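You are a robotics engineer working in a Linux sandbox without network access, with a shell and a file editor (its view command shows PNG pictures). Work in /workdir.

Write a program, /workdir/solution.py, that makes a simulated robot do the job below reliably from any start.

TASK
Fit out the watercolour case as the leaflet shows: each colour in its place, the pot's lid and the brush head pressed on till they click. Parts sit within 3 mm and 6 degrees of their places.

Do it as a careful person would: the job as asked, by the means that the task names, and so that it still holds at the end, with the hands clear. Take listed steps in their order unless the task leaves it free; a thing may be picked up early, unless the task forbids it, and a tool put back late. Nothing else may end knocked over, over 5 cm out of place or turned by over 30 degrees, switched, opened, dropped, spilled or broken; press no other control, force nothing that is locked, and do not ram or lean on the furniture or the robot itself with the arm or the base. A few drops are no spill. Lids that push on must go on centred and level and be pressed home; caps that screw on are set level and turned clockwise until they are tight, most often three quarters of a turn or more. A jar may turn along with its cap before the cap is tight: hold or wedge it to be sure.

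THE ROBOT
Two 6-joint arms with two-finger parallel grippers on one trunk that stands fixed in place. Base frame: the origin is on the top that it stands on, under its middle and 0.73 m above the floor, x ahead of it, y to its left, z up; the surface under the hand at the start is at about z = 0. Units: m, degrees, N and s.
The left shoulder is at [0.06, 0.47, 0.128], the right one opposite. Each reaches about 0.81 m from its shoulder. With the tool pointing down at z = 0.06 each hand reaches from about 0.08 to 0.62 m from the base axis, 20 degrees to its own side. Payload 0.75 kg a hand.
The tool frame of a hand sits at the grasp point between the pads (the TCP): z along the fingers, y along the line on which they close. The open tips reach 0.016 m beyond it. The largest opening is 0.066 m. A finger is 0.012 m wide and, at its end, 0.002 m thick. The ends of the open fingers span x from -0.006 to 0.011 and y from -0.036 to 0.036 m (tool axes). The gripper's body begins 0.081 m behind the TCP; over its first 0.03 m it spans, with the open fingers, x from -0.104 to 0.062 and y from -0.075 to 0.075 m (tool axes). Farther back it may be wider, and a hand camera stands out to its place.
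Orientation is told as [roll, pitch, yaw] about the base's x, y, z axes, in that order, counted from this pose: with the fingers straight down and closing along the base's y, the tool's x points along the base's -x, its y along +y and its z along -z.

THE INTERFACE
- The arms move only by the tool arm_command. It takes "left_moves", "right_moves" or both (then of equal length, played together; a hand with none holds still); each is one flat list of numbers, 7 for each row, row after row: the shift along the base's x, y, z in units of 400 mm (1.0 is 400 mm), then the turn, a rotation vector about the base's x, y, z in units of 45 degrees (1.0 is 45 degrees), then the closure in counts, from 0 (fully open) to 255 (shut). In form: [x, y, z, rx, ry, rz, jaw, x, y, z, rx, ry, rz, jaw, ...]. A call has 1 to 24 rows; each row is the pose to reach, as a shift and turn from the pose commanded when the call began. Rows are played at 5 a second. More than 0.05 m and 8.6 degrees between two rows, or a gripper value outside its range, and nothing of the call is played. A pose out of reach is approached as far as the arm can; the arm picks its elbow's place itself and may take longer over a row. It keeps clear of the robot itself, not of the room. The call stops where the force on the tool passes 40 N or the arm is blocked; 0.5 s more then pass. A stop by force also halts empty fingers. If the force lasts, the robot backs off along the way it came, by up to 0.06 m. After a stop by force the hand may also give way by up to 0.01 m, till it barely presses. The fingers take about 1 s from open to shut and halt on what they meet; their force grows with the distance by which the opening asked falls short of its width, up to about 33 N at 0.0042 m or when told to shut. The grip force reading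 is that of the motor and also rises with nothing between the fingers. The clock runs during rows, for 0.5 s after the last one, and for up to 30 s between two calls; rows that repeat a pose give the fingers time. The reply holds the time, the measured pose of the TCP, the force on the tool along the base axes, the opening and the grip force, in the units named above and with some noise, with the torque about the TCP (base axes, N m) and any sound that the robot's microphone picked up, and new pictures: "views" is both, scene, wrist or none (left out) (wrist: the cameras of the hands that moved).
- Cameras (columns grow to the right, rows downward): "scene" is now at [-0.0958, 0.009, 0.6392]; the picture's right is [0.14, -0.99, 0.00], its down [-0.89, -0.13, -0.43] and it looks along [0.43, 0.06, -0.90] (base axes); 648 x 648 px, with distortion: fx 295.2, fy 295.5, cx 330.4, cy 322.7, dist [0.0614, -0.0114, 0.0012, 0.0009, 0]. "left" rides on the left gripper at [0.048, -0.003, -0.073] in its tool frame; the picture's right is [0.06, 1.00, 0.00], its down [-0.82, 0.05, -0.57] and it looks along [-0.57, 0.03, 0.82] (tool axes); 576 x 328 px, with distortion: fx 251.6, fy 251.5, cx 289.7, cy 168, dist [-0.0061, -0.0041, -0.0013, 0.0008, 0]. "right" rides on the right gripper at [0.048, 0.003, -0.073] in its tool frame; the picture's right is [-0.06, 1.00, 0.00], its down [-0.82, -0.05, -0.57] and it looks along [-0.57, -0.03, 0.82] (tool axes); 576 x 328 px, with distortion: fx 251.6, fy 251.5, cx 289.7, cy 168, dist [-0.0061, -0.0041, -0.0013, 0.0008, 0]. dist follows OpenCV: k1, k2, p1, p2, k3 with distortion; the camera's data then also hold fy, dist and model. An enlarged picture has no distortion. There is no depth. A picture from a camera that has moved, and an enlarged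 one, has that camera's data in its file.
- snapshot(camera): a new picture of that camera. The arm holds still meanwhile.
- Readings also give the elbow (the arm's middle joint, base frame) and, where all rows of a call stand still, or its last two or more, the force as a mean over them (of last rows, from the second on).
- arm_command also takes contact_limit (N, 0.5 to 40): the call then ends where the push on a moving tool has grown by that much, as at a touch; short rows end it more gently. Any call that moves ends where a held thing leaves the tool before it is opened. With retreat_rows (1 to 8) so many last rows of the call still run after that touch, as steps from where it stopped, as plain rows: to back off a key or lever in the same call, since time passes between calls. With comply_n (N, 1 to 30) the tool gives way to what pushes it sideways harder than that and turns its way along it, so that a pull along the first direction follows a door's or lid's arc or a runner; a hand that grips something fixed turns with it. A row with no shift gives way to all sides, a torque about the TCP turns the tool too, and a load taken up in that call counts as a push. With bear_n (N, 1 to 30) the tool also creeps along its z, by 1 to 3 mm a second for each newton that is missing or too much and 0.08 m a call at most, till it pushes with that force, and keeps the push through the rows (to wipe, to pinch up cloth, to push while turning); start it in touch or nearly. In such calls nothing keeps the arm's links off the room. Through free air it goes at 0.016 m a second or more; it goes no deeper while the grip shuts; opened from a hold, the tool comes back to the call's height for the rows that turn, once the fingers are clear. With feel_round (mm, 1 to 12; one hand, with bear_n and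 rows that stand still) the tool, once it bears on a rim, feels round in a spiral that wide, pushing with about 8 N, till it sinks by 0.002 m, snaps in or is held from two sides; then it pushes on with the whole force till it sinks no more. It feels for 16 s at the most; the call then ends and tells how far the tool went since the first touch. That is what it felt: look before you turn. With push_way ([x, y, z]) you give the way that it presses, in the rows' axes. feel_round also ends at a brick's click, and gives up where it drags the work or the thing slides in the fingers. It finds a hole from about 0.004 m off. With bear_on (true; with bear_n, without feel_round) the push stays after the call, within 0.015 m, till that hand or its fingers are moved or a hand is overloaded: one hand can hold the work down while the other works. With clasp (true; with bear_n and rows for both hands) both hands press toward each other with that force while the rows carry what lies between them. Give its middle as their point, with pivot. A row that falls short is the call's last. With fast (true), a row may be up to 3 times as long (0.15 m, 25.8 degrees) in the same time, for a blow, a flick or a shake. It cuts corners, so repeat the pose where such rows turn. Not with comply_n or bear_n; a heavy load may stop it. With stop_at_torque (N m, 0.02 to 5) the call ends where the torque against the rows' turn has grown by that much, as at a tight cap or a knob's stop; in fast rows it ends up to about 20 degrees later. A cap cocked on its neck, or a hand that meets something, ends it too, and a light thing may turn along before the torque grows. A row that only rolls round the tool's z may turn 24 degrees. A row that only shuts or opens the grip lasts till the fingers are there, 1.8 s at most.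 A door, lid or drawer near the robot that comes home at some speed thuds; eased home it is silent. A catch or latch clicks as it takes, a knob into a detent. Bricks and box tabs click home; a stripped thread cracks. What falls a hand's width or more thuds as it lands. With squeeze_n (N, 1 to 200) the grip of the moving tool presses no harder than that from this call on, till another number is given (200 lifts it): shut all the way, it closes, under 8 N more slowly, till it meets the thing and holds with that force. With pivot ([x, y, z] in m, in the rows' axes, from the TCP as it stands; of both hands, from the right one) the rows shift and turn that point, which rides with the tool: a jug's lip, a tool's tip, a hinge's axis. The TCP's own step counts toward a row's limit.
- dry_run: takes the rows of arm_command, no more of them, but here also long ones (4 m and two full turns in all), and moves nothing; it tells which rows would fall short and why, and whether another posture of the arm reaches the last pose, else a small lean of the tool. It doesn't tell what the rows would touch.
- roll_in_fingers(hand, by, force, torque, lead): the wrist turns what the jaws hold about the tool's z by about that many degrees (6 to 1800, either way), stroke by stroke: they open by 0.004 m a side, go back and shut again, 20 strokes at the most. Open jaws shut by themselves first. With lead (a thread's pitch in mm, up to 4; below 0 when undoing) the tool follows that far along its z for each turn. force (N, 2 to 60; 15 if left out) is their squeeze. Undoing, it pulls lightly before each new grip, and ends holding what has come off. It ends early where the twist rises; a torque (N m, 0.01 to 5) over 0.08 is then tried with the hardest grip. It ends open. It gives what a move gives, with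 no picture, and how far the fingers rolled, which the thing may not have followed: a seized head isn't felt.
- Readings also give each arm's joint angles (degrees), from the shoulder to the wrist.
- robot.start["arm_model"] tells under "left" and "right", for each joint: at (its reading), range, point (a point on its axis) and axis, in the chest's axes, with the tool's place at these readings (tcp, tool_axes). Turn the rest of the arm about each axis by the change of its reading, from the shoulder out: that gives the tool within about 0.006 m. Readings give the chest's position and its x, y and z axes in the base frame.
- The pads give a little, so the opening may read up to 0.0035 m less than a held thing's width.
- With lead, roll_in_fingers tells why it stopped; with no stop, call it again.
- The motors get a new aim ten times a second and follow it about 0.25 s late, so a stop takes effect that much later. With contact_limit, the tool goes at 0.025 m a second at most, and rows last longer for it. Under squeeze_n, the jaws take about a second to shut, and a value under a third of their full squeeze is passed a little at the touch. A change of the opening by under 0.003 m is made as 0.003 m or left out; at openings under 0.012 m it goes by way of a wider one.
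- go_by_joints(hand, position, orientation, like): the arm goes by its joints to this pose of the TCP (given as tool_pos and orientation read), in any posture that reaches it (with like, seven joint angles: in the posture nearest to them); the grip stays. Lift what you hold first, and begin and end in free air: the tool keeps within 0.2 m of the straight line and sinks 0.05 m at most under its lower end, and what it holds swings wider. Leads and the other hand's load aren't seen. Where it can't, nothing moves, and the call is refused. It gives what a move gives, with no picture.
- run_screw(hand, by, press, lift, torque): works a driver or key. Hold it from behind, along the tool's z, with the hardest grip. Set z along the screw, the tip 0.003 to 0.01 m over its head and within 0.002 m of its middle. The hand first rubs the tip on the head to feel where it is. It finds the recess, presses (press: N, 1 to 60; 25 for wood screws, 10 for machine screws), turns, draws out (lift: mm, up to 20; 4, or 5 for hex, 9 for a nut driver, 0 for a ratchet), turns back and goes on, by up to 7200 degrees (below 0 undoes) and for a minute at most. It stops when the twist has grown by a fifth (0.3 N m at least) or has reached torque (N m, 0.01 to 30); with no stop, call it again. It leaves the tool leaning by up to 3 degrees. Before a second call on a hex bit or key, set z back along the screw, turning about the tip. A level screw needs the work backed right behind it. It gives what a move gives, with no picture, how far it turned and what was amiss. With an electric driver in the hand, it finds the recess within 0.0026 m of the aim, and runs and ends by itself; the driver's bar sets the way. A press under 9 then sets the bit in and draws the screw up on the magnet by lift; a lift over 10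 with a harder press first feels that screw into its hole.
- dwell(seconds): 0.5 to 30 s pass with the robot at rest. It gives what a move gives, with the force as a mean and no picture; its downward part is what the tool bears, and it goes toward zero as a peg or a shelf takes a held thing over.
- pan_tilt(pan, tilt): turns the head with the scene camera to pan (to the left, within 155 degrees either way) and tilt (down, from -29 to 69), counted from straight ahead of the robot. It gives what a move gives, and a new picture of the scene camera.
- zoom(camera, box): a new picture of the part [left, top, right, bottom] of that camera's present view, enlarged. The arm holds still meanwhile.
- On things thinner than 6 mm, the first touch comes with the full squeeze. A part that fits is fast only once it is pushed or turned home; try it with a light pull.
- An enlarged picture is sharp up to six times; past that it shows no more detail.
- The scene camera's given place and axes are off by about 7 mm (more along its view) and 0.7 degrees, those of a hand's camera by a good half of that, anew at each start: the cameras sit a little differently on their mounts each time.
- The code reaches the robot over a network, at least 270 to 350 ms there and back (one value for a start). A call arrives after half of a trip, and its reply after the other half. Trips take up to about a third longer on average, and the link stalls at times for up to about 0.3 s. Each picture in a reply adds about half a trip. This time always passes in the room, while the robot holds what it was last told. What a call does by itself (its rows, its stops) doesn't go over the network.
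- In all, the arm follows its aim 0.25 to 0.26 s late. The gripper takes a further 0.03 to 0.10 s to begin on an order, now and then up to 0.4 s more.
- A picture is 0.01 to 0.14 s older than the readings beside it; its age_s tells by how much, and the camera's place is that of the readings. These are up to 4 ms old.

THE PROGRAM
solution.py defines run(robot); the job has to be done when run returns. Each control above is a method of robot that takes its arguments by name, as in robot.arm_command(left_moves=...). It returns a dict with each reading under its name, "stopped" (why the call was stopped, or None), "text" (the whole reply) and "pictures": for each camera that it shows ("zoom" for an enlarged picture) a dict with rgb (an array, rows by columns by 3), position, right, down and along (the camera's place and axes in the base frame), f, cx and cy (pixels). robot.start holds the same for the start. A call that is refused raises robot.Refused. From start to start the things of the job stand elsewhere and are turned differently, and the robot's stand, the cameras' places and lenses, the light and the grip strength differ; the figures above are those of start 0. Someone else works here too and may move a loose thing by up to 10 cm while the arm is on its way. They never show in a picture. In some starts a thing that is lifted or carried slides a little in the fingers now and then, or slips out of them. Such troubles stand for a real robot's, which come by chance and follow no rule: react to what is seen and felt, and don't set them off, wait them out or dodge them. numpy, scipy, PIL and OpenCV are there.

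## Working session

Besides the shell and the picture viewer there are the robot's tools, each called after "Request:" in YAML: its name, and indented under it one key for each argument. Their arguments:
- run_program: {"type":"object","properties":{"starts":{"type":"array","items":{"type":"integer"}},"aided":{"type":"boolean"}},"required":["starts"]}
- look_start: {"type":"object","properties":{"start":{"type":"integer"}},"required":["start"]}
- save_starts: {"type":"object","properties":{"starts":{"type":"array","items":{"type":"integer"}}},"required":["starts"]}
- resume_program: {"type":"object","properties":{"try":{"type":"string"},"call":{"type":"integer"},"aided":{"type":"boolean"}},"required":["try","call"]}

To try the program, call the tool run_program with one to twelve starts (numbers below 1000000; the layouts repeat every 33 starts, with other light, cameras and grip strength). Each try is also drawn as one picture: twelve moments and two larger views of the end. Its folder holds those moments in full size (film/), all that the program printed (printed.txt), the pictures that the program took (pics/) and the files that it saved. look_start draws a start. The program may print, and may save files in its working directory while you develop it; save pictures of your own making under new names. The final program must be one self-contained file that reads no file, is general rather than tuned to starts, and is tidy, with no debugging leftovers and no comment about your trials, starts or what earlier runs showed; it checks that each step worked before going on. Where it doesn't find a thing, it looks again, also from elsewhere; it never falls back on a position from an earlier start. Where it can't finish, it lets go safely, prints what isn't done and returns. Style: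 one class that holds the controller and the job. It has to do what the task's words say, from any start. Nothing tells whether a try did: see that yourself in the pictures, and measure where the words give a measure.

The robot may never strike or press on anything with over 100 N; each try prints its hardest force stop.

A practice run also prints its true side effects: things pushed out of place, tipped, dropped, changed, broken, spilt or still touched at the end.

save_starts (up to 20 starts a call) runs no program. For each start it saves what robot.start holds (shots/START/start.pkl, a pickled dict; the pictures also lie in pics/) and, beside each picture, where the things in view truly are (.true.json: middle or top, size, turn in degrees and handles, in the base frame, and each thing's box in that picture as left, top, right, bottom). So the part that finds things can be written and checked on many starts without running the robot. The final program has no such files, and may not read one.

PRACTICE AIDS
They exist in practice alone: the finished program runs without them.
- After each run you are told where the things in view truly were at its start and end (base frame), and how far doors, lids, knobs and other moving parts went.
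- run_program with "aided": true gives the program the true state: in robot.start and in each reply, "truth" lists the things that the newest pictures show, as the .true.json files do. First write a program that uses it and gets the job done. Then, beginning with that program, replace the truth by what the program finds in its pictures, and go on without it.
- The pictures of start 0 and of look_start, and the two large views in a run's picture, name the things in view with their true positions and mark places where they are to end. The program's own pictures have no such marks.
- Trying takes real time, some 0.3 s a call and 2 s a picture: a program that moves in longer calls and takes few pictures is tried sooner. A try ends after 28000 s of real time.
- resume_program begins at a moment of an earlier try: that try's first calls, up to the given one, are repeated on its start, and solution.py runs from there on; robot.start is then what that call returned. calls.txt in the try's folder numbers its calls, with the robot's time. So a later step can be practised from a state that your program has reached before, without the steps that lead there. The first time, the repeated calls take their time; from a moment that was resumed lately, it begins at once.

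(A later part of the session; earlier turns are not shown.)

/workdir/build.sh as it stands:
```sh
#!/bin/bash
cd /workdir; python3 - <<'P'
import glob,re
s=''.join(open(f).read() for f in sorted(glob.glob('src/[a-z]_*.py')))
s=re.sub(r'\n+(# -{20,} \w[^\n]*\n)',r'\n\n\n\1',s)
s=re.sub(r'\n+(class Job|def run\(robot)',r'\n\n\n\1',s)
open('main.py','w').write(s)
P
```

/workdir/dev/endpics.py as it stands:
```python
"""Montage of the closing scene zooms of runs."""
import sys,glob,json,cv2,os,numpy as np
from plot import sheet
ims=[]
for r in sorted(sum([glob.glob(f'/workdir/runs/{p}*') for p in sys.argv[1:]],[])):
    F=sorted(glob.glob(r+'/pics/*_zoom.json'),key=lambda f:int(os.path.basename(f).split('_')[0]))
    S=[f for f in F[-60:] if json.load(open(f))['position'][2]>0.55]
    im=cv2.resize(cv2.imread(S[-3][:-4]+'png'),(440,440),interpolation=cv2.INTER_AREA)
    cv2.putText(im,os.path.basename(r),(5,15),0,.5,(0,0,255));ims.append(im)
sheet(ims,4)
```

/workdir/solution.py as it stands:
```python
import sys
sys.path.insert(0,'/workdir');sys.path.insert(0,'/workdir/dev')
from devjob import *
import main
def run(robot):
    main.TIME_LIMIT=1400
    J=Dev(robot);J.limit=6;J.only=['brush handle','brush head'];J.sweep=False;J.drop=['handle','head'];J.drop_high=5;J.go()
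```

```bash
cd /workdir; cat src/j_run.py src/z_run.py; cat dev/devjob.py; cat dev/sol_dev.py
```

```text
    # ------------------------------------------------------------ the job

    def loose(self):
        """The parts that are not in their places."""
        settled = [self.board, self.case] + [place.thing for place in self.places]
        return [thing for thing in self.things
                if thing.shape is not STAND and all(thing is not other for other in settled)]

    def choose(self, place):
        """The loose thing that belongs in a place, if it has been found."""
        loose = [thing for thing in self.loose() if thing.shape is place.shape]
        if place.shape is not PAN or not loose:
            return min(loose, key=lambda thing: apart(thing.pose, self.seat(place)), default=None)
        vacant = [other.paint for other in self.places if other.shape is PAN and not other.thing]
        misfits = np.array([thing.paints.min(0)[vacant] for thing in loose])
        for row, column in zip(*linear_sum_assignment(misfits)):
            rivals = np.sum(misfits[row] < misfits[row, column] + 1) - 1
            if vacant[column] == place.paint and (len(loose) == len(vacant) or not rivals):
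                if loose[row].paints[:, place.paint].argmin():
                    turn_over(loose[row])
                return loose[row]
        return None

    def nearest_to(self, thing, pose, room):
        """The loose thing that comes nearest to this one at a pose, if it leaves less than room."""
        hull = np.pad(thing.shape.hull, ((0, 0), (0, 1)))
        near = [(clearance(pose[None], hull, [other])[0], other)
                for other in self.loose() if other is not thing]
        least, other = min(near, key=lambda entry: entry[0], default=(room, None))
        return other if least < room else None

    def advance(self, place):
        """Makes one transfer: of the part that belongs in a place, or of one that is in its way."""
        if not self.choose(place):
            self.look_around(place)
        thing, seat = self.choose(place), self.seat(place)
        variety = np.clip(place.tries - 2, 0, 6)
        place.tries += 1
        plan = self.plan(thing, seat, variety)
        blocker = self.nearest_to(thing, seat, 1 if plan else 25)
        if not plan and not blocker:
            blocker = self.nearest_to(thing, thing.pose, 25)
        if blocker:
            thing, plan = blocker, self.plan(blocker, None, variety)
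        if not plan:
            raise RuntimeError("the fingers can't get at the %s" % place.name)
        planned = thing.pose
        self.approach(thing, plan)
        mistaken = not blocker and self.choose(place) is not thing
        shifted, turned = np.linalg.norm(gap(thing.pose, planned).reshape(2, 3), axis=1)
        if mistaken or shifted > 6 or turned > 6 * DEG * min(thing.looks, 4):
            return
        if not blocker and apart(thing.pose, seat) < 6 and self.check(plan.arm, thing, place):
            return
        self.take(thing, plan)
        if plan.final:
            self.put_in(plan.arm, plan.goal, place)
            self.check(plan.arm, thing, place)
        else:
            self.put_down(plan.arm, plan.goal)

    def free_hand(self, arm, gently=True):
        """Gets a hand clear after a step went wrong, and sets down what it still holds."""
        self.play(arm, np.array([arm.aim] * 4))
        if arm.held and arm.opening > arm.width - 7:
            if gently:
                self.rise(arm, 25)
                arm.held.pose = self.tool(arm) @ inverse(arm.grasp)
                self.put_down(arm, self.plan_rest(arm))
            else:
                self.let_go(arm)
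        arm.held = None
        self.grip(arm, min(arm.opening + 9, FULL_OPENING))
        self.rise(arm, 40)

    def recover(self):
        """Frees the hands, and looks at everything anew."""
        for attempt in range(5):
            try:
                for arm in self.arms:
                    if not arm.parked:
                        self.free_hand(arm, gently=attempt < 3)
                return self.survey()
            except self.troubles as trouble:
                self.note(trouble)
        raise RuntimeError("the hands can't get clear")

    def succeeds(self, step, *arguments):
        """Takes a step of the job, and recovers if it goes wrong."""
        try:
            step(*arguments)
            return True
        except self.troubles as trouble:
            self.note(trouble)
            self.recover()
            return False

    def fill(self, place):
        """Makes a few transfers toward filling a place."""
        for _ in range(4):
            due = place.base.thing and not place.thing and self.time < TIME_LIMIT
            if not due or not self.succeeds(self.advance, place):
                break

    def check_closely(self, place):
        """Takes a hand camera to a filled place to check it anew."""
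        place.thing.pose = self.seat(place)
        arm = self.view_from_side(place.thing.pose[:3, 3], 150)
        if arm:
            self.check(arm, place.thing, place)

    def review(self):
        """Looks over the case, first with the scene camera, and reopens the places that are wrong."""
        self.make_room(None)
        self.follow_case()
        filled = [place for place in self.places if place.thing]
        doubted = []
        for place in [place for place in filled if all(other.base is not place for other in filled)]:
            view = self.scene_view(self.seat(place)[:3, 3], place.shape.half.max() + 12)
            if not self.sits(self.balance(view, "scene"), place.thing, place):
                doubted.append(place)
        for place in doubted:
            self.check_closely(place)
        self.make_room(None)

    def note(self, trouble):
        print("Trying again:", trouble)

    def prepare(self):
        self.make_room(None)
        self.find_case()
        for arm in self.arms:
            self.calibrate(arm)
            self.park(arm)
        self.recover()

    def withdraw(self):
        """Lets go of everything and takes the hands away, as far as that can be done."""
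        for arm in self.arms:
            for gently in (True, False):
                try:
                    if self.case and not arm.parked:
                        self.free_hand(arm, gently)
                        self.park(arm)
                except self.troubles as trouble:
                    self.note(trouble)

    def run(self):
        try:
            self.prepare()
            for _ in range(4):
                for step in sorted({place.step for place in self.places}):
                    for place in 5 * [place for place in self.places if place.step == step]:
                        self.fill(place)
                if self.succeeds(self.review) and all(place.thing for place in self.places):
                    return print("The case is fitted out.")
        except self.troubles as trouble:
            print("Giving up:", trouble)
        self.withdraw()
        print("Not done:", ", ".join(place.name for place in self.places if not place.thing) or "anything")

def run(robot):
    Job(robot).run()
import pickle,copy,time,os
from main import *
import main
np.set_printoptions(precision=2,suppress=True,linewidth=200)
def short(p):return gap(p,np.eye(4))/np.repeat([1,DEG],3)
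def dg(a,b):return gap(a,b)/np.repeat([1,DEG],3)
MODELS={m.name:m for m in(*PARTS,CASE,BOARD,LEAFLET)}
def fake_leaflet(J):return SimpleNamespace(shape=LEAFLET,pose=J.case.pose@shift((195,12,-26))@turn(Y,-60*DEG)@shift(LEAFLET.half*[1,0,-1]))
def draw(v,things,others=(),sc=1):
    im=cv2.resize(np.ascontiguousarray(np.clip(v.rgb,0,255).astype(np.uint8)[...,::-1]),None,fx=sc,fy=sc,interpolation=cv2.INTER_CUBIC)
    for t in things:
        e=visible_edges(v,t,others);off,st=seek_edges(v,e,2);tol=0.6+0.12*pixels_per_mm(v,t.pose[:3,3])
        for p,w,o,s in zip(e.pixels,e.weights,off,st):
            f=np.exp(-.5*(o/tol)**2)*np.sqrt(s*s/(s*s+9))
            cv2.circle(im,tuple(int(x) for x in np.round(((p+.5)*sc-.5)*16)),int(8+16*w),(0,int(255*f),int(255*(1-f))),-1,cv2.LINE_AA,4)
    return im
class Counter:
    def __init__(s,robot,n=0):s.r=robot;s.n=n;s.start=robot.start;s.Refused=robot.Refused;s.keys=set(robot.start);s.hook=None
    def __getattr__(s,name):
        f=getattr(s.r,name)
        def call(**k):
            s.n+=1;r=f(**k)
            if s.hook:s.hook(name,r)
            return r
        return call
class Pk(pickle.Pickler):
    def persistent_id(s,o):
        if isinstance(o,SimpleNamespace):
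            if hasattr(o,'hull'):return o.name
            if hasattr(o,'smooth'):return 'view'
class Un(pickle.Unpickler):
    def persistent_load(s,i):return MODELS.get(i)
class Dev(Job):
    def save(s):
        Pk(open(f'dbg/state{s.robot.n}.pk','wb')).dump({k:v for k,v in vars(s).items() if k not in('robot','out','pics','reply','grasps','truth','troubles') and not callable(v)});s.log('state',s.robot.n)
    @classmethod
    def resume(cls,robot,run,n):
        import glob
        s=cls.__new__(cls);vars(s).update(Un(open(glob.glob(f'/workdir/runs/{run}*/dbg/state{n}.pk')[0],'rb')).load())
        s.robot=Counter(robot,n);s.robot.hook=s.hook;s.out=open('log.txt','w');s.pics=[];s.t0=time.time();os.makedirs('dbg',exist_ok=True);s.grasps={m.name:grasps(m) for m in PARTS};s.prepare=lambda:None;s.nt=0;s.troubles=(RuntimeError,ValueError,IndexError,cv2.error,robot.Refused);s.clicks=0;s.earlier=getattr(s,"earlier",[]);s.leaflet=getattr(s,"leaflet",None) or fake_leaflet(s)
        for a in s.arms:a.clicked=False
        for p,f in zip(s.places,places_in(s.case)):vars(p).update({k:v for k,v in vars(f).items() if k not in('thing','base')})
        return s
    def hook(s,name,r):
        if r.get('heard'):s.log('HEARD',r['heard'])
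    def go(s,f=None):
        try:(f or s.run)()
        except Exception as e:
            import traceback;s.log('EXC',traceback.format_exc()[-700:] if not isinstance(e,KeyError) else e)
        finally:s.dump()
    def __init__(s,robot):
        s.t0=time.time();s.pics=[];s.tag='';s.out=open('log.txt','w');s.n=0;s.t=0;s.truth=robot.start.get('truth',[]);os.makedirs('dbg',exist_ok=True);robot=Counter(robot);robot.hook=s.hook;super().__init__(robot)
    def log(s,*a):print(s.n,'%.0fs'%s.t,*[('%.2f'%x if isinstance(x,float) else x) for x in a],file=s.out,flush=True)
    def read(s,arm,reply):
        super().read(arm,reply);s.t=reply.get('t',0);s.reply=reply
        if reply.get('stopped'):s.log('STOPPED',reply['stopped'])
        if 'out of reach' in reply.get('text',''):s.log('SHORT',[l for l in reply['text'].split('\n') if 'out of reach' in l],(arm.q/DEG).round())
    def show(s,label,things,v=None,others=None):
        im=draw(v or s.view,things,s.things if others is None else others);cv2.putText(im,f'{s.n} {label}',(4,14),0,.5,(0,255,255));cv2.imwrite(f'dbg/{s.n:03d}_{label.split()[0]}.png',im)
    def hand_view(s,arm,points):
        v=s.view=super().hand_view(arm,points);s.n+=1
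        s.keep(dict(n=s.n,casts=s.casts,drift=arm.drift,placed={p.name:[i for i,t in enumerate(s.things) if t is p.thing] for p in s.places if p.thing},camera=arm.name,rgb=v.rgb.astype(np.uint8),f=v.f,centre=v.centre,pose=v.pose,tag=s.tag,opening=arm.opening,tool=s.tool(arm),q=arm.q,free=np.packbits(v.free),held=arm.held and arm.held.shape.name,grasp=arm.grasp,things=[(t.shape.name,t.pose.copy()) for t in s.things]))
        return v
    def keep(s,d):pickle.dump(d,open(f'dbg/{s.n:03d}.pkl','wb'))
    def survey(s):
        super().survey();s.log('survey',[(t.shape.name,round(float(t.score),2)) for t in s.things if hasattr(t,'score') and t.score<.66],'missing',[m.name for m in PARTS if s.missing(m)])
    def inspect(s,point,distance,follow_up=True):
        if not s.sweep and not any(s.missing(p.shape) for p in s.places if p.name in s.only):return
        n=len(s.things);super().inspect(point,distance,follow_up);s.log('inspect',point,[(t.shape.name,round(float(t.score),2),t.pose[:3,3],t.pose[2,2].round(2)) for t in s.things[n:]]);s.show('inspect',s.things[n:])
    def plan(s,thing,seat=None,variety=0):
        p=super().plan(thing,seat,variety)
        if getattr(s,'dry',None):s.log('dry',len(s.dry),'ok',sorted(a for a,b in s.dry if b)[::6],'no',sorted(a for a,b in s.dry if not b)[::-6]);s.dry=[]
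        if p:s.log('== plan',s.tag,p.arm.name,'final' if p.final else 'stage',float(p.cost),'lean',(angle_between(np.array([(thing.pose@p.grasp)[:3,2],(p.goal@p.grasp)[:3,2]]),-Z)/DEG).round(),thing.pose[:3,3].round(),p.goal[:3,3].round())
        return p
    only=None;sweep=True
    def advance(s,place):
        if s.only and place.name not in s.only:return
        s.tag=place.name;s.save();return super().advance(place)
    def refind(s,arm,thing):
        b=thing.pose
        try:super().refind(arm,thing)
        finally:s.log('refind',float(thing.score),dg(thing.pose,b).round(1),*([list(PAINTS)[thing.paints.min(0).argmin()],thing.paints.min(1)] if thing.shape is PAN else []));s.show('refind %.2f'%thing.score,[thing])
    def take(s,thing,plan):
        try:super().take(thing,plan)
        finally:s.log('took',plan.arm.opening,float(plan.width))
        if thing.shape.name in s.drop:
            s.drop=[d for d in s.drop if d!=thing.shape.name];arm=plan.arm
            if s.drop_high:s.reach(arm,shift((10,10,s.drop_high))@s.tool(arm),5,10)
            s.grip(arm,plan.width+6);s.play(arm,np.array([arm.aim]*4));s.grip(arm,0);raise RuntimeError('DROP emulated')
    drop=();drop_high=0
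    def measure_grasp(s,arm,others=()):
        b=inverse(arm.grasp)
        try:super().measure_grasp(arm,others)
        finally:s.log('  grasp',float(arm.held.match),dg(inverse(arm.grasp),b));s.show('grasp',[arm.held],others=())
    def register(s,arm,place):
        b=arm.drift;bp=place.base.thing.pose;super().register(arm,place);base=place.base.thing;T=s.tool(arm)
        s.log('  reg',float(s.case.match),float(base.match),dg(T,inverse(arm.drift)@T),*(['base',dg(base.pose,bp)[[0,1,5]]] if base is not s.case else []))
        s.show('register',[s.case]+[base]*(base is not s.case)+[arm.held]*bool(arm.held))
    def lower(s,arm,goal,height):
        s.goal=goal;a=dg(s.tool(arm)@inverse(arm.grasp),goal);r=super().lower(arm,goal,height)
        s.log('  lower',float(height),a[[0,1,2,5]],'->',dg(s.tool(arm)@inverse(arm.grasp),goal),'f',arm.force.round());return r
    def play(s,arm,aims,**k):
        q0,a0=arm.q,arm.aim
        try:return super().play(arm,aims,**k)
        finally:
            if s.pressing:s.log('    p',dg(s.tool(arm)@inverse(arm.grasp),s.goal).round(1),arm.force.round())
            r=s.reply;s.pics.append(dict(arm=arm.name,q0=q0,a0=a0,aim=aims[-1],q=arm.q,bias=arm.bias,anchored=arm.anchored,f=r[arm.name+'_contact_force'],mf=r.get(arm.name+'_mean force'),m=r[arm.name+'_moment'],held=bool(arm.held),k=k,t=s.t,stopped=r['stopped'],rows=len(aims)))
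    def move(s,arm,path,pace=40,free=True):
        s.before=s.tool(arm),arm.q;s.moves=getattr(s,'moves',0)+1;super().move(arm,path,pace,free)
    def plunge(s,arm,goal,place):
        depth=place.depth;s.goal=goal;s.moves=0;super().plunge(arm,goal,place);T,q=s.before;h=(T@inverse(arm.grasp)-goal)[2,3];r=s.has_entered(arm,goal,place);F=shift(-place.shape.half[2]*Z)
        s.cross=s.tool(arm,s.swung(arm,q,depth-h))@inverse(arm.grasp)
        s.log('  plunge',r,s.moves,'h %.1f'%(h-depth),dg(s.cross@F,shift(depth*Z)@goal@F)[[0,1,3,4,5]].round(1),'->',dg(s.tool(arm)@inverse(arm.grasp)@F,goal@F)[:3].round(1),'f',arm.force.round());return r
    def rub(s,arm,goal,radius,centre):
        r=super().rub(arm,goal,radius,centre);s.goal=goal;F=shift(-arm.held.shape.half[2]*Z);s.log('  rub',radius,dg(s.tool(arm)@inverse(arm.grasp)@F,s.goal@F).round(1),'f',arm.force.round());return r
    def push_home(s,arm,goal,place):
        r=super().push_home(arm,goal,place)
        if not r or place.depth>8:s.log('  HOME' if r else '  NOT HOME',dg(s.tool(arm)@inverse(arm.grasp),goal).round(1))
        return r
    def is_allowed(s,arm,tool):
        n=s.robot.n;r=super().is_allowed(arm,tool)
        if s.robot.n>n:s.dry=getattr(s,'dry',[])+[(round(float(room_to_base(arm.links,s.joints(arm,tool)))),r)]
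        return r
    def press(s,arm,goal):
        s.goal=goal;s.pressing=True
        try:r=super().press(arm,goal)
        finally:s.pressing=False
    pressing=False
    def let_go(s,arm):
        super().let_go(arm)
    def note(s,trouble):
        s.log('TROUBLE',trouble);s.nt=getattr(s,'nt',0)+1
        if isinstance(trouble,(ValueError,IndexError,cv2.error)):
            import traceback;s.log(traceback.format_exc()[-600:])
        if s.nt>getattr(s,'limit',6):raise KeyError('too many troubles')
    def sits(s,view,thing,place):
        import main
        got={};fb=main.fit_best
        def spy(v,item,*a,**k):fb(v,item,*a,**k);got['pose']=item.pose
        main.fit_best=spy
        try:r=super().sits(view,thing,place)
        finally:main.fit_best=fb
        t=SimpleNamespace(shape=thing.shape,pose=got['pose']);N=[*PAINTS,'white'];m=paint_misfits(view,t,[o for o in s.things if o is not thing]) if thing.shape is PAN else None
        if m is not None:m=np.r_[m[0],m[1,0]]
        s.log('CHECK' if view.shade else 'REVIEW',place.name,bool(r),float(thing.match),dg(nearest_twin(t.shape,t.pose,s.seat(place)),s.seat(place)).round(1),*([N[np.argsort(m)[0]],N[np.argsort(m)[1]],float(np.sort(m)[1])] if m is not None else []))
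        if not view.shade:s.n+=1
        s.show('check',[t],view,[o for o in s.things if o is not thing]);return r
    def review(s):
        if s.only and any(not p.thing for p in s.places if p.name in s.only):return
        super().review()
        if s.only and all(p.thing for p in s.places if p.name in s.only):raise KeyError('done')
    def scene_view(s,centre,half):
        v=super().scene_view(centre,half);s.sv=getattr(s,'sv',0)+1;return v
    def dump(s):
        s.log('END real %.0f cpu %.0f'%(time.time()-s.t0,time.process_time()),[p.name for p in s.places if not p.thing and (not s.only or p.name in s.only)])
        pickle.dump(dict(start=s.robot.start,pics=s.pics,case=s.case.pose,scene=s.scene_pose,board=s.board.pose,casts=s.casts,arms=[{k:v for k,v in vars(a).items() if k!='held'} for a in s.arms]),open('log.pkl','wb'))
import sys
sys.path.insert(0,'/workdir');sys.path.insert(0,'/workdir/dev')
from devjob import *
def run(robot):
    J=Dev(robot);J.limit=8;J.go()
```

```bash
cd /workdir; ./build.sh; cp dev/sol_dev.py solution.py; df -h /workdir | tail -1; du -sh runs
```

```text
/dev/vda        252G   18G   64G  22% /
16G	runs
```

Request:
run_program:
  starts: [12,13,14,15,16,17,18,19]
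  aided: true

```text
start 12: the program ran to its end; ended at 1559 s after 852 calls; force stops 0; side effects: none; picture: runs/039_start12/film.png
truly, at the start (base frame, m): pan carrier middle [0.475, -0.183, 0.018], turned -90.0 degrees; pan carrier middle [0.405, -0.183, 0.018], turned -90.0 degrees; yellow paint pan middle [0.286, 0.285, 0.019], turned -98.0 degrees; orange paint pan middle [0.497, 0.188, 0.019], turned -65.0 degrees; red paint pan middle [0.515, 0.252, 0.019], turned -152.0 degrees; pink paint pan middle [0.441, 0.258, 0.019], turned 146.0 degrees; purple paint pan middle [0.353, 0.53, 0.007], turned -102.0 degrees; blue paint pan middle [0.325, 0.479, 0.019], turned 24.0 degrees; teal paint pan middle [0.184, 0.307, 0.007], turned 17.0 degrees; green paint pan middle [0.181, 0.192, 0.007], turned -171.0 degrees; beige paint pan middle [0.494, 0.049, 0.019], turned 160.0 degrees; brown paint pan middle [0.538, 0.37, 0.007], turned -4.0 degrees; grey paint pan middle [0.369, 0.467, 0.019], turned -176.0 degrees; black paint pan middle [0.532, 0.487, 0.014], turned 68.0 degrees; mixing dish middle [0.568, -0.19, 0.009], turned 102.0 degrees; blotting block middle [0.261, -0.116, 0.023], turned 45.0 degrees
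truly, at the end (base frame, m): pan carrier middle [0.356, 0.119, 0.039], turned -90.0 degrees; pan carrier middle [0.416, 0.12, 0.039], turned 90.0 degrees; yellow paint pan middle [0.416, 0.185, 0.047], turned -90.0 degrees; orange paint pan middle [0.416, 0.159, 0.047], turned -90.0 degrees; red paint pan middle [0.415, 0.133, 0.047], turned 90.0 degrees; pink paint pan middle [0.415, 0.107, 0.047], turned 90.0 degrees; purple paint pan middle [0.416, 0.081, 0.047], turned -90.0 degrees; blue paint pan middle [0.416, 0.055, 0.047], turned -90.0 degrees; teal paint pan middle [0.355, 0.185, 0.047], turned 90.0 degrees; green paint pan middle [0.355, 0.159, 0.047], turned 90.0 degrees; beige paint pan middle [0.356, 0.133, 0.047], turned 90.0 degrees; brown paint pan middle [0.356, 0.107, 0.047], turned -90.0 degrees; grey paint pan middle [0.356, 0.081, 0.047], turned 90.0 degrees; black paint pan middle [0.356, 0.055, 0.047], turned -89.0 degrees; mixing dish middle [0.298, 0.169, 0.04], turned 89.0 degrees; blotting block middle [0.298, 0.092, 0.041], turned -89.0 degrees
The case is fitted out.

start 13: the program ran to its end; ended at 2100 s after 1123 calls; force stops 0; side effects: none; picture: runs/039_start13/film.png
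truly, at the start (base frame, m): pan carrier middle [0.538, -0.235, 0.016], turned -167.0 degrees; pan carrier middle [0.419, -0.213, 0.018], turned -90.0 degrees; yellow paint pan middle [0.443, 0.339, 0.019], turned -66.0 degrees; orange paint pan middle [0.233, 0.378, 0.019], turned -82.0 degrees; red paint pan middle [0.182, 0.297, 0.01], turned 169.0 degrees; pink paint pan middle [0.183, 0.412, 0.012], turned 66.0 degrees; purple paint pan middle [0.47, 0.392, 0.019], turned 71.0 degrees; blue paint pan middle [0.212, 0.162, 0.019], turned -148.0 degrees; teal paint pan middle [0.236, 0.431, 0.019], turned 85.0 degrees; green paint pan middle [0.328, 0.279, 0.019], turned -171.0 degrees; beige paint pan middle [0.407, 0.235, 0.019], turned -66.0 degrees; brown paint pan middle [0.525, 0.371, 0.016], turned 58.0 degrees; grey paint pan middle [0.527, 0.32, 0.015], turned 101.0 degrees; black paint pan middle [0.214, 0.475, 0.007], turned -73.0 degrees; mixing dish middle [0.178, -0.285, 0.015], turned 121.0 degrees; blotting block middle [0.314, -0.145, 0.023], turned -39.0 degrees
truly, at the end (base frame, m): pan carrier middle [0.356, 0.072, 0.039], turned -89.0 degrees; pan carrier middle [0.416, 0.072, 0.039], turned 90.0 degrees; yellow paint pan middle [0.415, 0.137, 0.047], turned -90.0 degrees; orange paint pan middle [0.415, 0.111, 0.047], turned -90.0 degrees; red paint pan middle [0.415, 0.085, 0.047], turned 90.0 degrees; pink paint pan middle [0.416, 0.059, 0.047], turned 90.0 degrees; purple paint pan middle [0.416, 0.033, 0.047], turned 90.0 degrees; blue paint pan middle [0.416, 0.007, 0.047], turned -89.0 degrees; teal paint pan middle [0.356, 0.136, 0.047], turned 90.0 degrees; green paint pan middle [0.356, 0.11, 0.047], turned 90.0 degrees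; beige paint pan middle [0.356, 0.085, 0.047], turned -90.0 degrees; brown paint pan middle [0.356, 0.059, 0.047], turned -90.0 degrees; grey paint pan middle [0.357, 0.033, 0.047], turned 91.0 degrees; black paint pan middle [0.357, 0.007, 0.047], turned 91.0 degrees; mixing dish middle [0.298, 0.121, 0.04], turned 23.0 degrees; blotting block middle [0.297, 0.044, 0.041], turned 90.0 degrees
The case is fitted out.

start 14: the program ran to its end; ended at 1590 s after 916 calls; force stops 0; side effects: none; picture: runs/039_start14/film.png
truly, at the start (base frame, m): pan carrier middle [0.551, -0.204, 0.015], turned -172.0 degrees; pan carrier middle [0.367, -0.224, 0.018], turned -178.0 degrees; yellow paint pan middle [0.158, 0.344, 0.007], turned -44.0 degrees; orange paint pan middle [0.201, 0.233, 0.019], turned 20.0 degrees; red paint pan middle [0.389, 0.524, 0.007], turned 84.0 degrees; pink paint pan middle [0.29, 0.512, 0.01], turned -94.0 degrees; purple paint pan middle [0.313, 0.254, 0.019], turned 35.0 degrees; blue paint pan middle [0.306, 0.448, 0.019], turned 145.0 degrees; teal paint pan middle [0.227, 0.151, 0.019], turned -4.0 degrees; green paint pan middle [0.23, 0.392, 0.019], turned 155.0 degrees; beige paint pan middle [0.509, 0.516, 0.007], turned -27.0 degrees; brown paint pan middle [0.332, 0.32, 0.019], turned -116.0 degrees; grey paint pan middle [0.466, 0.519, 0.007], turned 158.0 degrees; black paint pan middle [0.514, 0.272, 0.019], turned -41.0 degrees; mixing dish middle [0.212, -0.023, 0.021], turned 83.0 degrees; blotting block middle [0.194, 0.061, 0.021], turned 153.0 degrees
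truly, at the end (base frame, m): pan carrier middle [0.356, 0.12, 0.039], turned -89.0 degrees; pan carrier middle [0.416, 0.121, 0.039], turned -90.0 degrees; yellow paint pan middle [0.415, 0.186, 0.047], turned 90.0 degrees; orange paint pan middle [0.415, 0.16, 0.047], turned -90.0 degrees; red paint pan middle [0.415, 0.134, 0.047], turned -90.0 degrees; pink paint pan middle [0.416, 0.108, 0.047], turned -90.0 degrees; purple paint pan middle [0.416, 0.082, 0.047], turned 90.0 degrees; blue paint pan middle [0.416, 0.055, 0.047], turned -89.0 degrees; teal paint pan middle [0.355, 0.185, 0.047], turned -90.0 degrees; green paint pan middle [0.355, 0.16, 0.047], turned 91.0 degrees; beige paint pan middle [0.356, 0.134, 0.047], turned -89.0 degrees; brown paint pan middle [0.357, 0.107, 0.047], turned -89.0 degrees; grey paint pan middle [0.357, 0.081, 0.047], turned 91.0 degrees; black paint pan middle [0.357, 0.055, 0.047], turned -90.0 degrees; mixing dish middle [0.298, 0.17, 0.04], turned 5.0 degrees; blotting block middle [0.299, 0.094, 0.041], turned -90.0 degrees
The case is fitted out.

start 15: the program ran to its end; ended at 1569 s after 888 calls; force stops 0; side effects: none; picture: runs/039_start15/film.png
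truly, at the start (base frame, m): pan carrier middle [0.475, -0.183, 0.018], turned -90.0 degrees; pan carrier middle [0.408, -0.243, 0.018], turned 95.0 degrees; yellow paint pan middle [0.157, 0.263, 0.007], turned -101.0 degrees; orange paint pan middle [0.38, 0.488, 0.019], turned -111.0 degrees; red paint pan middle [0.184, 0.367, 0.012], turned -83.0 degrees; pink paint pan middle [0.204, 0.509, 0.007], turned -57.0 degrees; purple paint pan middle [0.493, 0.344, 0.019], turned -69.0 degrees; blue paint pan middle [0.353, 0.257, 0.019], turned 16.0 degrees; teal paint pan middle [0.222, 0.207, 0.019], turned 68.0 degrees; green paint pan middle [0.208, 0.299, 0.019], turned 28.0 degrees; beige paint pan middle [0.35, 0.301, 0.019], turned -86.0 degrees; brown paint pan middle [0.273, 0.501, 0.014], turned -145.0 degrees; grey paint pan middle [0.555, 0.38, 0.007], turned -10.0 degrees; black paint pan middle [0.508, 0.261, 0.019], turned 9.0 degrees; mixing dish middle [0.171, -0.139, 0.009], turned 160.0 degrees; blotting block middle [0.334, -0.208, 0.023], turned -55.0 degrees
truly, at the end (base frame, m): pan carrier middle [0.418, 0.12, 0.039], turned -90.0 degrees; pan carrier middle [0.358, 0.12, 0.039], turned -90.0 degrees; yellow paint pan middle [0.418, 0.185, 0.047], turned -90.0 degrees; orange paint pan middle [0.417, 0.159, 0.047], turned 90.0 degrees; red paint pan middle [0.417, 0.133, 0.047], turned 90.0 degrees; pink paint pan middle [0.417, 0.108, 0.047], turned -90.0 degrees; purple paint pan middle [0.417, 0.082, 0.047], turned -90.0 degrees; blue paint pan middle [0.417, 0.056, 0.047], turned 90.0 degrees; teal paint pan middle [0.358, 0.185, 0.047], turned 90.0 degrees; green paint pan middle [0.358, 0.159, 0.047], turned -90.0 degrees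; beige paint pan middle [0.358, 0.133, 0.047], turned -90.0 degrees; brown paint pan middle [0.358, 0.107, 0.047], turned 90.0 degrees; grey paint pan middle [0.357, 0.082, 0.047], turned -90.0 degrees; black paint pan middle [0.357, 0.056, 0.047], turned 90.0 degrees; mixing dish middle [0.301, 0.17, 0.04], turned -121.0 degrees; blotting block middle [0.299, 0.094, 0.041], turned 90.0 degrees
The case is fitted out.

start 16: the program ran to its end; ended at 1685 s after 841 calls; force stops 0; side effects: none; picture: runs/039_start16/film.png
truly, at the start (base frame, m): pan carrier middle [0.475, -0.133, 0.018], turned -90.0 degrees; pan carrier middle [0.41, -0.109, 0.018], turned 93.0 degrees; yellow paint pan middle [0.204, 0.191, 0.019], turned -167.0 degrees; orange paint pan middle [0.264, 0.319, 0.019], turned 87.0 degrees; red paint pan middle [0.348, 0.459, 0.019], turned 111.0 degrees; pink paint pan middle [0.416, 0.575, 0.007], turned 73.0 degrees; purple paint pan middle [0.181, 0.269, 0.007], turned -72.0 degrees; blue paint pan middle [0.48, 0.309, 0.019], turned -71.0 degrees; teal paint pan middle [0.496, 0.138, 0.019], turned 125.0 degrees; green paint pan middle [0.481, 0.565, 0.01], turned -142.0 degrees; beige paint pan middle [0.405, 0.298, 0.019], turned 57.0 degrees; brown paint pan middle [0.506, 0.392, 0.019], turned -131.0 degrees; grey paint pan middle [0.487, 0.234, 0.019], turned -36.0 degrees; black paint pan middle [0.402, 0.4, 0.019], turned 154.0 degrees; mixing dish middle [0.558, -0.188, 0.009], turned 67.0 degrees; blotting block middle [0.276, -0.179, 0.023], turned 99.0 degrees
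truly, at the end (base frame, m): pan carrier middle [0.358, 0.171, 0.039], turned -90.0 degrees; pan carrier middle [0.417, 0.171, 0.039], turned 90.0 degrees; yellow paint pan middle [0.417, 0.236, 0.047], turned -90.0 degrees; orange paint pan middle [0.418, 0.21, 0.047], turned 90.0 degrees; red paint pan middle [0.418, 0.184, 0.047], turned 90.0 degrees; pink paint pan middle [0.417, 0.158, 0.047], turned -90.0 degrees; purple paint pan middle [0.417, 0.132, 0.047], turned -90.0 degrees; blue paint pan middle [0.418, 0.105, 0.047], turned -90.0 degrees; teal paint pan middle [0.358, 0.236, 0.047], turned -90.0 degrees; green paint pan middle [0.358, 0.21, 0.047], turned -90.0 degrees; beige paint pan middle [0.358, 0.184, 0.047], turned -90.0 degrees; brown paint pan middle [0.357, 0.158, 0.047], turned 89.0 degrees; grey paint pan middle [0.358, 0.131, 0.047], turned -90.0 degrees; black paint pan middle [0.357, 0.106, 0.047], turned 90.0 degrees; mixing dish middle [0.3, 0.22, 0.04], turned -115.0 degrees; blotting block middle [0.299, 0.145, 0.041], turned -90.0 degrees
The case is fitted out.

start 17: the program ran to its end; ended at 1586 s after 880 calls; force stops 0; side effects: none; picture: runs/039_start17/film.png
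truly, at the start (base frame, m): pan carrier middle [0.603, -0.293, 0.006], turned -131.0 degrees; pan carrier middle [0.405, -0.233, 0.018], turned -90.0 degrees; yellow paint pan middle [0.207, 0.467, 0.007], turned -81.0 degrees; orange paint pan middle [0.383, 0.274, 0.019], turned -42.0 degrees; red paint pan middle [0.217, 0.117, 0.019], turned 77.0 degrees; pink paint pan middle [0.361, 0.339, 0.019], turned -67.0 degrees; purple paint pan middle [0.329, 0.265, 0.019], turned -155.0 degrees; blue paint pan middle [0.301, 0.472, 0.007], turned -139.0 degrees; teal paint pan middle [0.443, 0.495, 0.007], turned 147.0 degrees; green paint pan middle [0.346, 0.194, 0.019], turned -100.0 degrees; beige paint pan middle [0.496, 0.366, 0.019], turned -23.0 degrees; brown paint pan middle [0.509, 0.467, 0.007], turned -168.0 degrees; grey paint pan middle [0.501, 0.071, 0.019], turned -99.0 degrees; black paint pan middle [0.515, 0.228, 0.019], turned -110.0 degrees; mixing dish middle [0.309, -0.194, 0.021], turned -27.0 degrees; blotting block middle [0.195, -0.012, 0.022], turned -51.0 degrees
truly, at the end (base frame, m): pan carrier middle [0.356, 0.071, 0.039], turned -90.0 degrees; pan carrier middle [0.416, 0.07, 0.039], turned 90.0 degrees; yellow paint pan middle [0.416, 0.135, 0.047], turned 90.0 degrees; orange paint pan middle [0.416, 0.11, 0.047], turned -90.0 degrees; red paint pan middle [0.416, 0.083, 0.047], turned 90.0 degrees; pink paint pan middle [0.416, 0.058, 0.047], turned -90.0 degrees; purple paint pan middle [0.416, 0.031, 0.047], turned -90.0 degrees; blue paint pan middle [0.416, 0.005, 0.047], turned -91.0 degrees; teal paint pan middle [0.357, 0.136, 0.047], turned 90.0 degrees; green paint pan middle [0.356, 0.11, 0.047], turned -90.0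 degrees; beige paint pan middle [0.356, 0.084, 0.047], turned -90.0 degrees; brown paint pan middle [0.356, 0.058, 0.047], turned 90.0 degrees; grey paint pan middle [0.356, 0.032, 0.047], turned -90.0 degrees; black paint pan middle [0.356, 0.006, 0.047], turned 90.0 degrees; mixing dish middle [0.299, 0.121, 0.04], turned -110.0 degrees; blotting block middle [0.3, 0.045, 0.041], turned -90.0 degrees
The case is fitted out.

start 18: the program ran to its end; ended at 1695 s after 1026 calls; force stops 0; side effects: none; picture: runs/039_start18/film.png
truly, at the start (base frame, m): pan carrier middle [0.494, -0.25, 0.018], turned -70.0 degrees; pan carrier middle [0.4, -0.113, 0.018], turned 11.0 degrees; yellow paint pan middle [0.47, 0.526, 0.007], turned -18.0 degrees; orange paint pan middle [0.383, 0.514, 0.01], turned 89.0 degrees; red paint pan middle [0.486, 0.143, 0.019], turned -19.0 degrees; pink paint pan middle [0.324, 0.459, 0.019], turned 147.0 degrees; purple paint pan middle [0.244, 0.501, 0.014], turned -2.0 degrees; blue paint pan middle [0.251, 0.325, 0.019], turned -84.0 degrees; teal paint pan middle [0.479, 0.474, 0.019], turned -13.0 degrees; green paint pan middle [0.153, 0.145, 0.007], turned 103.0 degrees; beige paint pan middle [0.399, 0.331, 0.019], turned 36.0 degrees; brown paint pan middle [0.297, 0.343, 0.019], turned 84.0 degrees; grey paint pan middle [0.232, 0.215, 0.019], turned -166.0 degrees; black paint pan middle [0.493, 0.344, 0.019], turned 135.0 degrees; mixing dish middle [0.173, -0.28, 0.009], turned 108.0 degrees; blotting block middle [0.156, 0.063, 0.011], turned 168.0 degrees
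truly, at the end (base frame, m): pan carrier middle [0.418, 0.12, 0.039], turned 90.0 degrees; pan carrier middle [0.358, 0.12, 0.039], turned 90.0 degrees; yellow paint pan middle [0.418, 0.185, 0.047], turned -91.0 degrees; orange paint pan middle [0.418, 0.159, 0.047], turned -90.0 degrees; red paint pan middle [0.418, 0.133, 0.047], turned -90.0 degrees; pink paint pan middle [0.418, 0.107, 0.047], turned 90.0 degrees; purple paint pan middle [0.418, 0.081, 0.047], turned 90.0 degrees; blue paint pan middle [0.418, 0.055, 0.047], turned 90.0 degrees; teal paint pan middle [0.358, 0.185, 0.047], turned -90.0 degrees; green paint pan middle [0.358, 0.159, 0.047], turned 90.0 degrees; beige paint pan middle [0.357, 0.133, 0.047], turned -91.0 degrees; brown paint pan middle [0.358, 0.107, 0.047], turned 90.0 degrees; grey paint pan middle [0.357, 0.081, 0.047], turned 90.0 degrees; black paint pan middle [0.357, 0.056, 0.047], turned 90.0 degrees; mixing dish middle [0.3, 0.169, 0.04], turned 0.0 degrees; blotting block middle [0.3, 0.094, 0.041], turned 90.0 degrees
The case is fitted out.

start 19: the program ran to its end; ended at 1868 s after 1038 calls; force stops 0; side effects: none; picture: runs/039_start19/film.png
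truly, at the start (base frame, m): pan carrier middle [0.555, -0.266, 0.014], turned -31.0 degrees; pan carrier middle [0.405, -0.233, 0.018], turned -90.0 degrees; yellow paint pan middle [0.504, 0.059, 0.019], turned 116.0 degrees; orange paint pan middle [0.557, 0.292, 0.007], turned 47.0 degrees; red paint pan middle [0.154, 0.23, 0.007], turned -64.0 degrees; pink paint pan middle [0.204, 0.215, 0.019], turned 112.0 degrees; purple paint pan middle [0.296, 0.428, 0.019], turned 89.0 degrees; blue paint pan middle [0.236, 0.487, 0.007], turned 131.0 degrees; teal paint pan middle [0.269, 0.379, 0.019], turned 115.0 degrees; green paint pan middle [0.203, 0.171, 0.019], turned -62.0 degrees; beige paint pan middle [0.237, 0.082, 0.019], turned 5.0 degrees; brown paint pan middle [0.492, 0.284, 0.019], turned 8.0 degrees; grey paint pan middle [0.328, 0.472, 0.007], turned -124.0 degrees; black paint pan middle [0.216, 0.409, 0.019], turned 114.0 degrees; mixing dish middle [0.168, -0.073, 0.009], turned -168.0 degrees; blotting block middle [0.257, -0.208, 0.023], turned -4.0 degrees
truly, at the end (base frame, m): pan carrier middle [0.357, 0.07, 0.039], turned 90.0 degrees; pan carrier middle [0.418, 0.07, 0.039], turned 90.0 degrees; yellow paint pan middle [0.418, 0.135, 0.047], turned 90.0 degrees; orange paint pan middle [0.418, 0.109, 0.047], turned -90.0 degrees; red paint pan middle [0.418, 0.083, 0.047], turned 90.0 degrees; pink paint pan middle [0.418, 0.057, 0.047], turned 90.0 degrees; purple paint pan middle [0.418, 0.031, 0.047], turned -90.0 degrees; blue paint pan middle [0.418, 0.005, 0.047], turned -90.0 degrees; teal paint pan middle [0.358, 0.135, 0.047], turned 90.0 degrees; green paint pan middle [0.358, 0.109, 0.047], turned -90.0 degrees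; beige paint pan middle [0.358, 0.084, 0.047], turned -90.0 degrees; brown paint pan middle [0.357, 0.058, 0.047], turned -90.0 degrees; grey paint pan middle [0.358, 0.032, 0.047], turned -90.0 degrees; black paint pan middle [0.358, 0.005, 0.047], turned -90.0 degrees; mixing dish middle [0.3, 0.12, 0.04], turned 176.0 degrees; blotting block middle [0.301, 0.043, 0.041], turned -90.0 degrees
```

```bash
cd /workdir; for r in runs/039_start*; do echo == $r; grep -hE "TROUBLE|SHORT|STOPPED|EXC|END|CHECK.*False|REVIEW.*False|NOT HOME|HEARD" $r/log.txt | cut -c1-170; done; cd dev; python3 endpics.py 039
```

```text
== runs/039_start12
57 521s TROUBLE the pan is not where it was
133 1170s   NOT HOME [ 0.1 -1.   4.2  0.4 -0.2 -0. ]
160 1377s HEARD snap
176 1514s HEARD snap
190 1530s REVIEW dish False 0.76 [-1.6 -0.1  2.9  1.2  0.5 -0.1]
196 1559s END real 1151 cpu 139 []
== runs/039_start13
126 1263s SHORT ['left hand out of reach, approached as far as the arm can: row 1 (row 1: joint 5 at its end (1 is at the shoulder); short by 0.004 m and 0.0 degrees)'] [
126 1263s TROUBLE the left hand can't get there
160 1594s TROUBLE the pot is not where it was
162 1662s TROUBLE the pot is not where it was
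164 1730s TROUBLE the pot is not where it was
183 1926s HEARD snap
199 2050s HEARD snap
210 2065s REVIEW brown pan False 0.77 [-1.7  0.3  1.6  3.6 -4.7 -0.3] brown beige 2.72
214 2065s REVIEW block False 0.62 [-2.5 -0.5  2.9  2.5  6.1  1.3]
221 2100s END real 1531 cpu 294 []
== runs/039_start14
34 363s CHECK far carrier False 0.74 [ 0.3  2.5  2.6  1.4 -0.2  0. ]
37 367s CHECK far carrier False 0.75 [-0.1  2.4  3.   1.6 -0.3  0.1]
171 1401s HEARD snap
189 1545s HEARD snap
203 1560s REVIEW dish False 0.78 [-1.6 -0.3  2.9  0.8  0.4 -0. ]
204 1560s REVIEW block False 0.72 [-1.1  0.2  3.  -2.1  5.9 -0.3]
211 1590s END real 1131 cpu 128 []
== runs/039_start15
127 1070s TROUBLE the dish sits badly in the hand
142 1234s   NOT HOME [-0.4  1.2  4.2 -0.4 -0.2  0.4]
162 1390s HEARD snap
181 1541s HEARD snap
199 1557s END real 1145 cpu 147 []
== runs/039_start16
69 650s TROUBLE the pan is not where it was
165 1501s HEARD snap
181 1634s HEARD snap
195 1650s REVIEW dish False 0.78 [-1.4 -1.   3.2 -0.9  0.1  0.1]
196 1650s REVIEW block False 0.64 [-2.6  0.   3.  -2.7  5.6 -1.5]
203 1685s END real 1202 cpu 235 []
== runs/039_start17
37 416s CHECK far carrier False 0.74 [ 0.3 -2.4  2.5 -1.4  0.2  0. ]
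40 428s CHECK far carrier False 0.77 [ 0.2 -2.1  2.5 -1.5 -0.1  0.1]
160 1314s   NOT HOME [-1.1 -0.4  7.1  1.5 -1.7  0.1]
171 1390s HEARD snap
188 1537s HEARD snap
202 1552s REVIEW dish False 0.80 [-1.7  0.   2.9  1.   0.2 -0.1]
203 1552s REVIEW block False 0.70 [-1.   0.7  3.2  2.6  6.6  0.9]
210 1586s END real 1095 cpu 122 []
== runs/039_start18
19 201s STOPPED stopped in row 6 (right hand): the held thing left the tool; the commanded pose is now the measured one
19 201s TROUBLE stopped in row 6 (right hand): the held thing left the tool; the commanded pose is now the measured one
36 408s TROUBLE the pan is not where it was
159 1475s HEARD snap
180 1669s HEARD snap
198 1684s END real 1285 cpu 228 []
== runs/039_start19
24 233s TROUBLE the carrier is not where it was
71 723s TROUBLE the left hand is held up
138 1301s TROUBLE the pot is not where it was
139 1340s TROUBLE the pot is not where it was
140 1379s TROUBLE the pot is not where it was
141 1417s TROUBLE the pot is not where it was
142 1456s TROUBLE the pot is not where it was
159 1652s HEARD snap
174 1667s REVIEW block False 0.74 [-1.1 -0.7  3.2  2.6  5.9  0.8]
179 1702s TROUBLE the pot is not where it was
183 1868s TROUBLE the pot is not where it was
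183 1868s EXC 'too many troubles'
183 1868s END real 1425 cpu 366 ['pot', 'lid']
```

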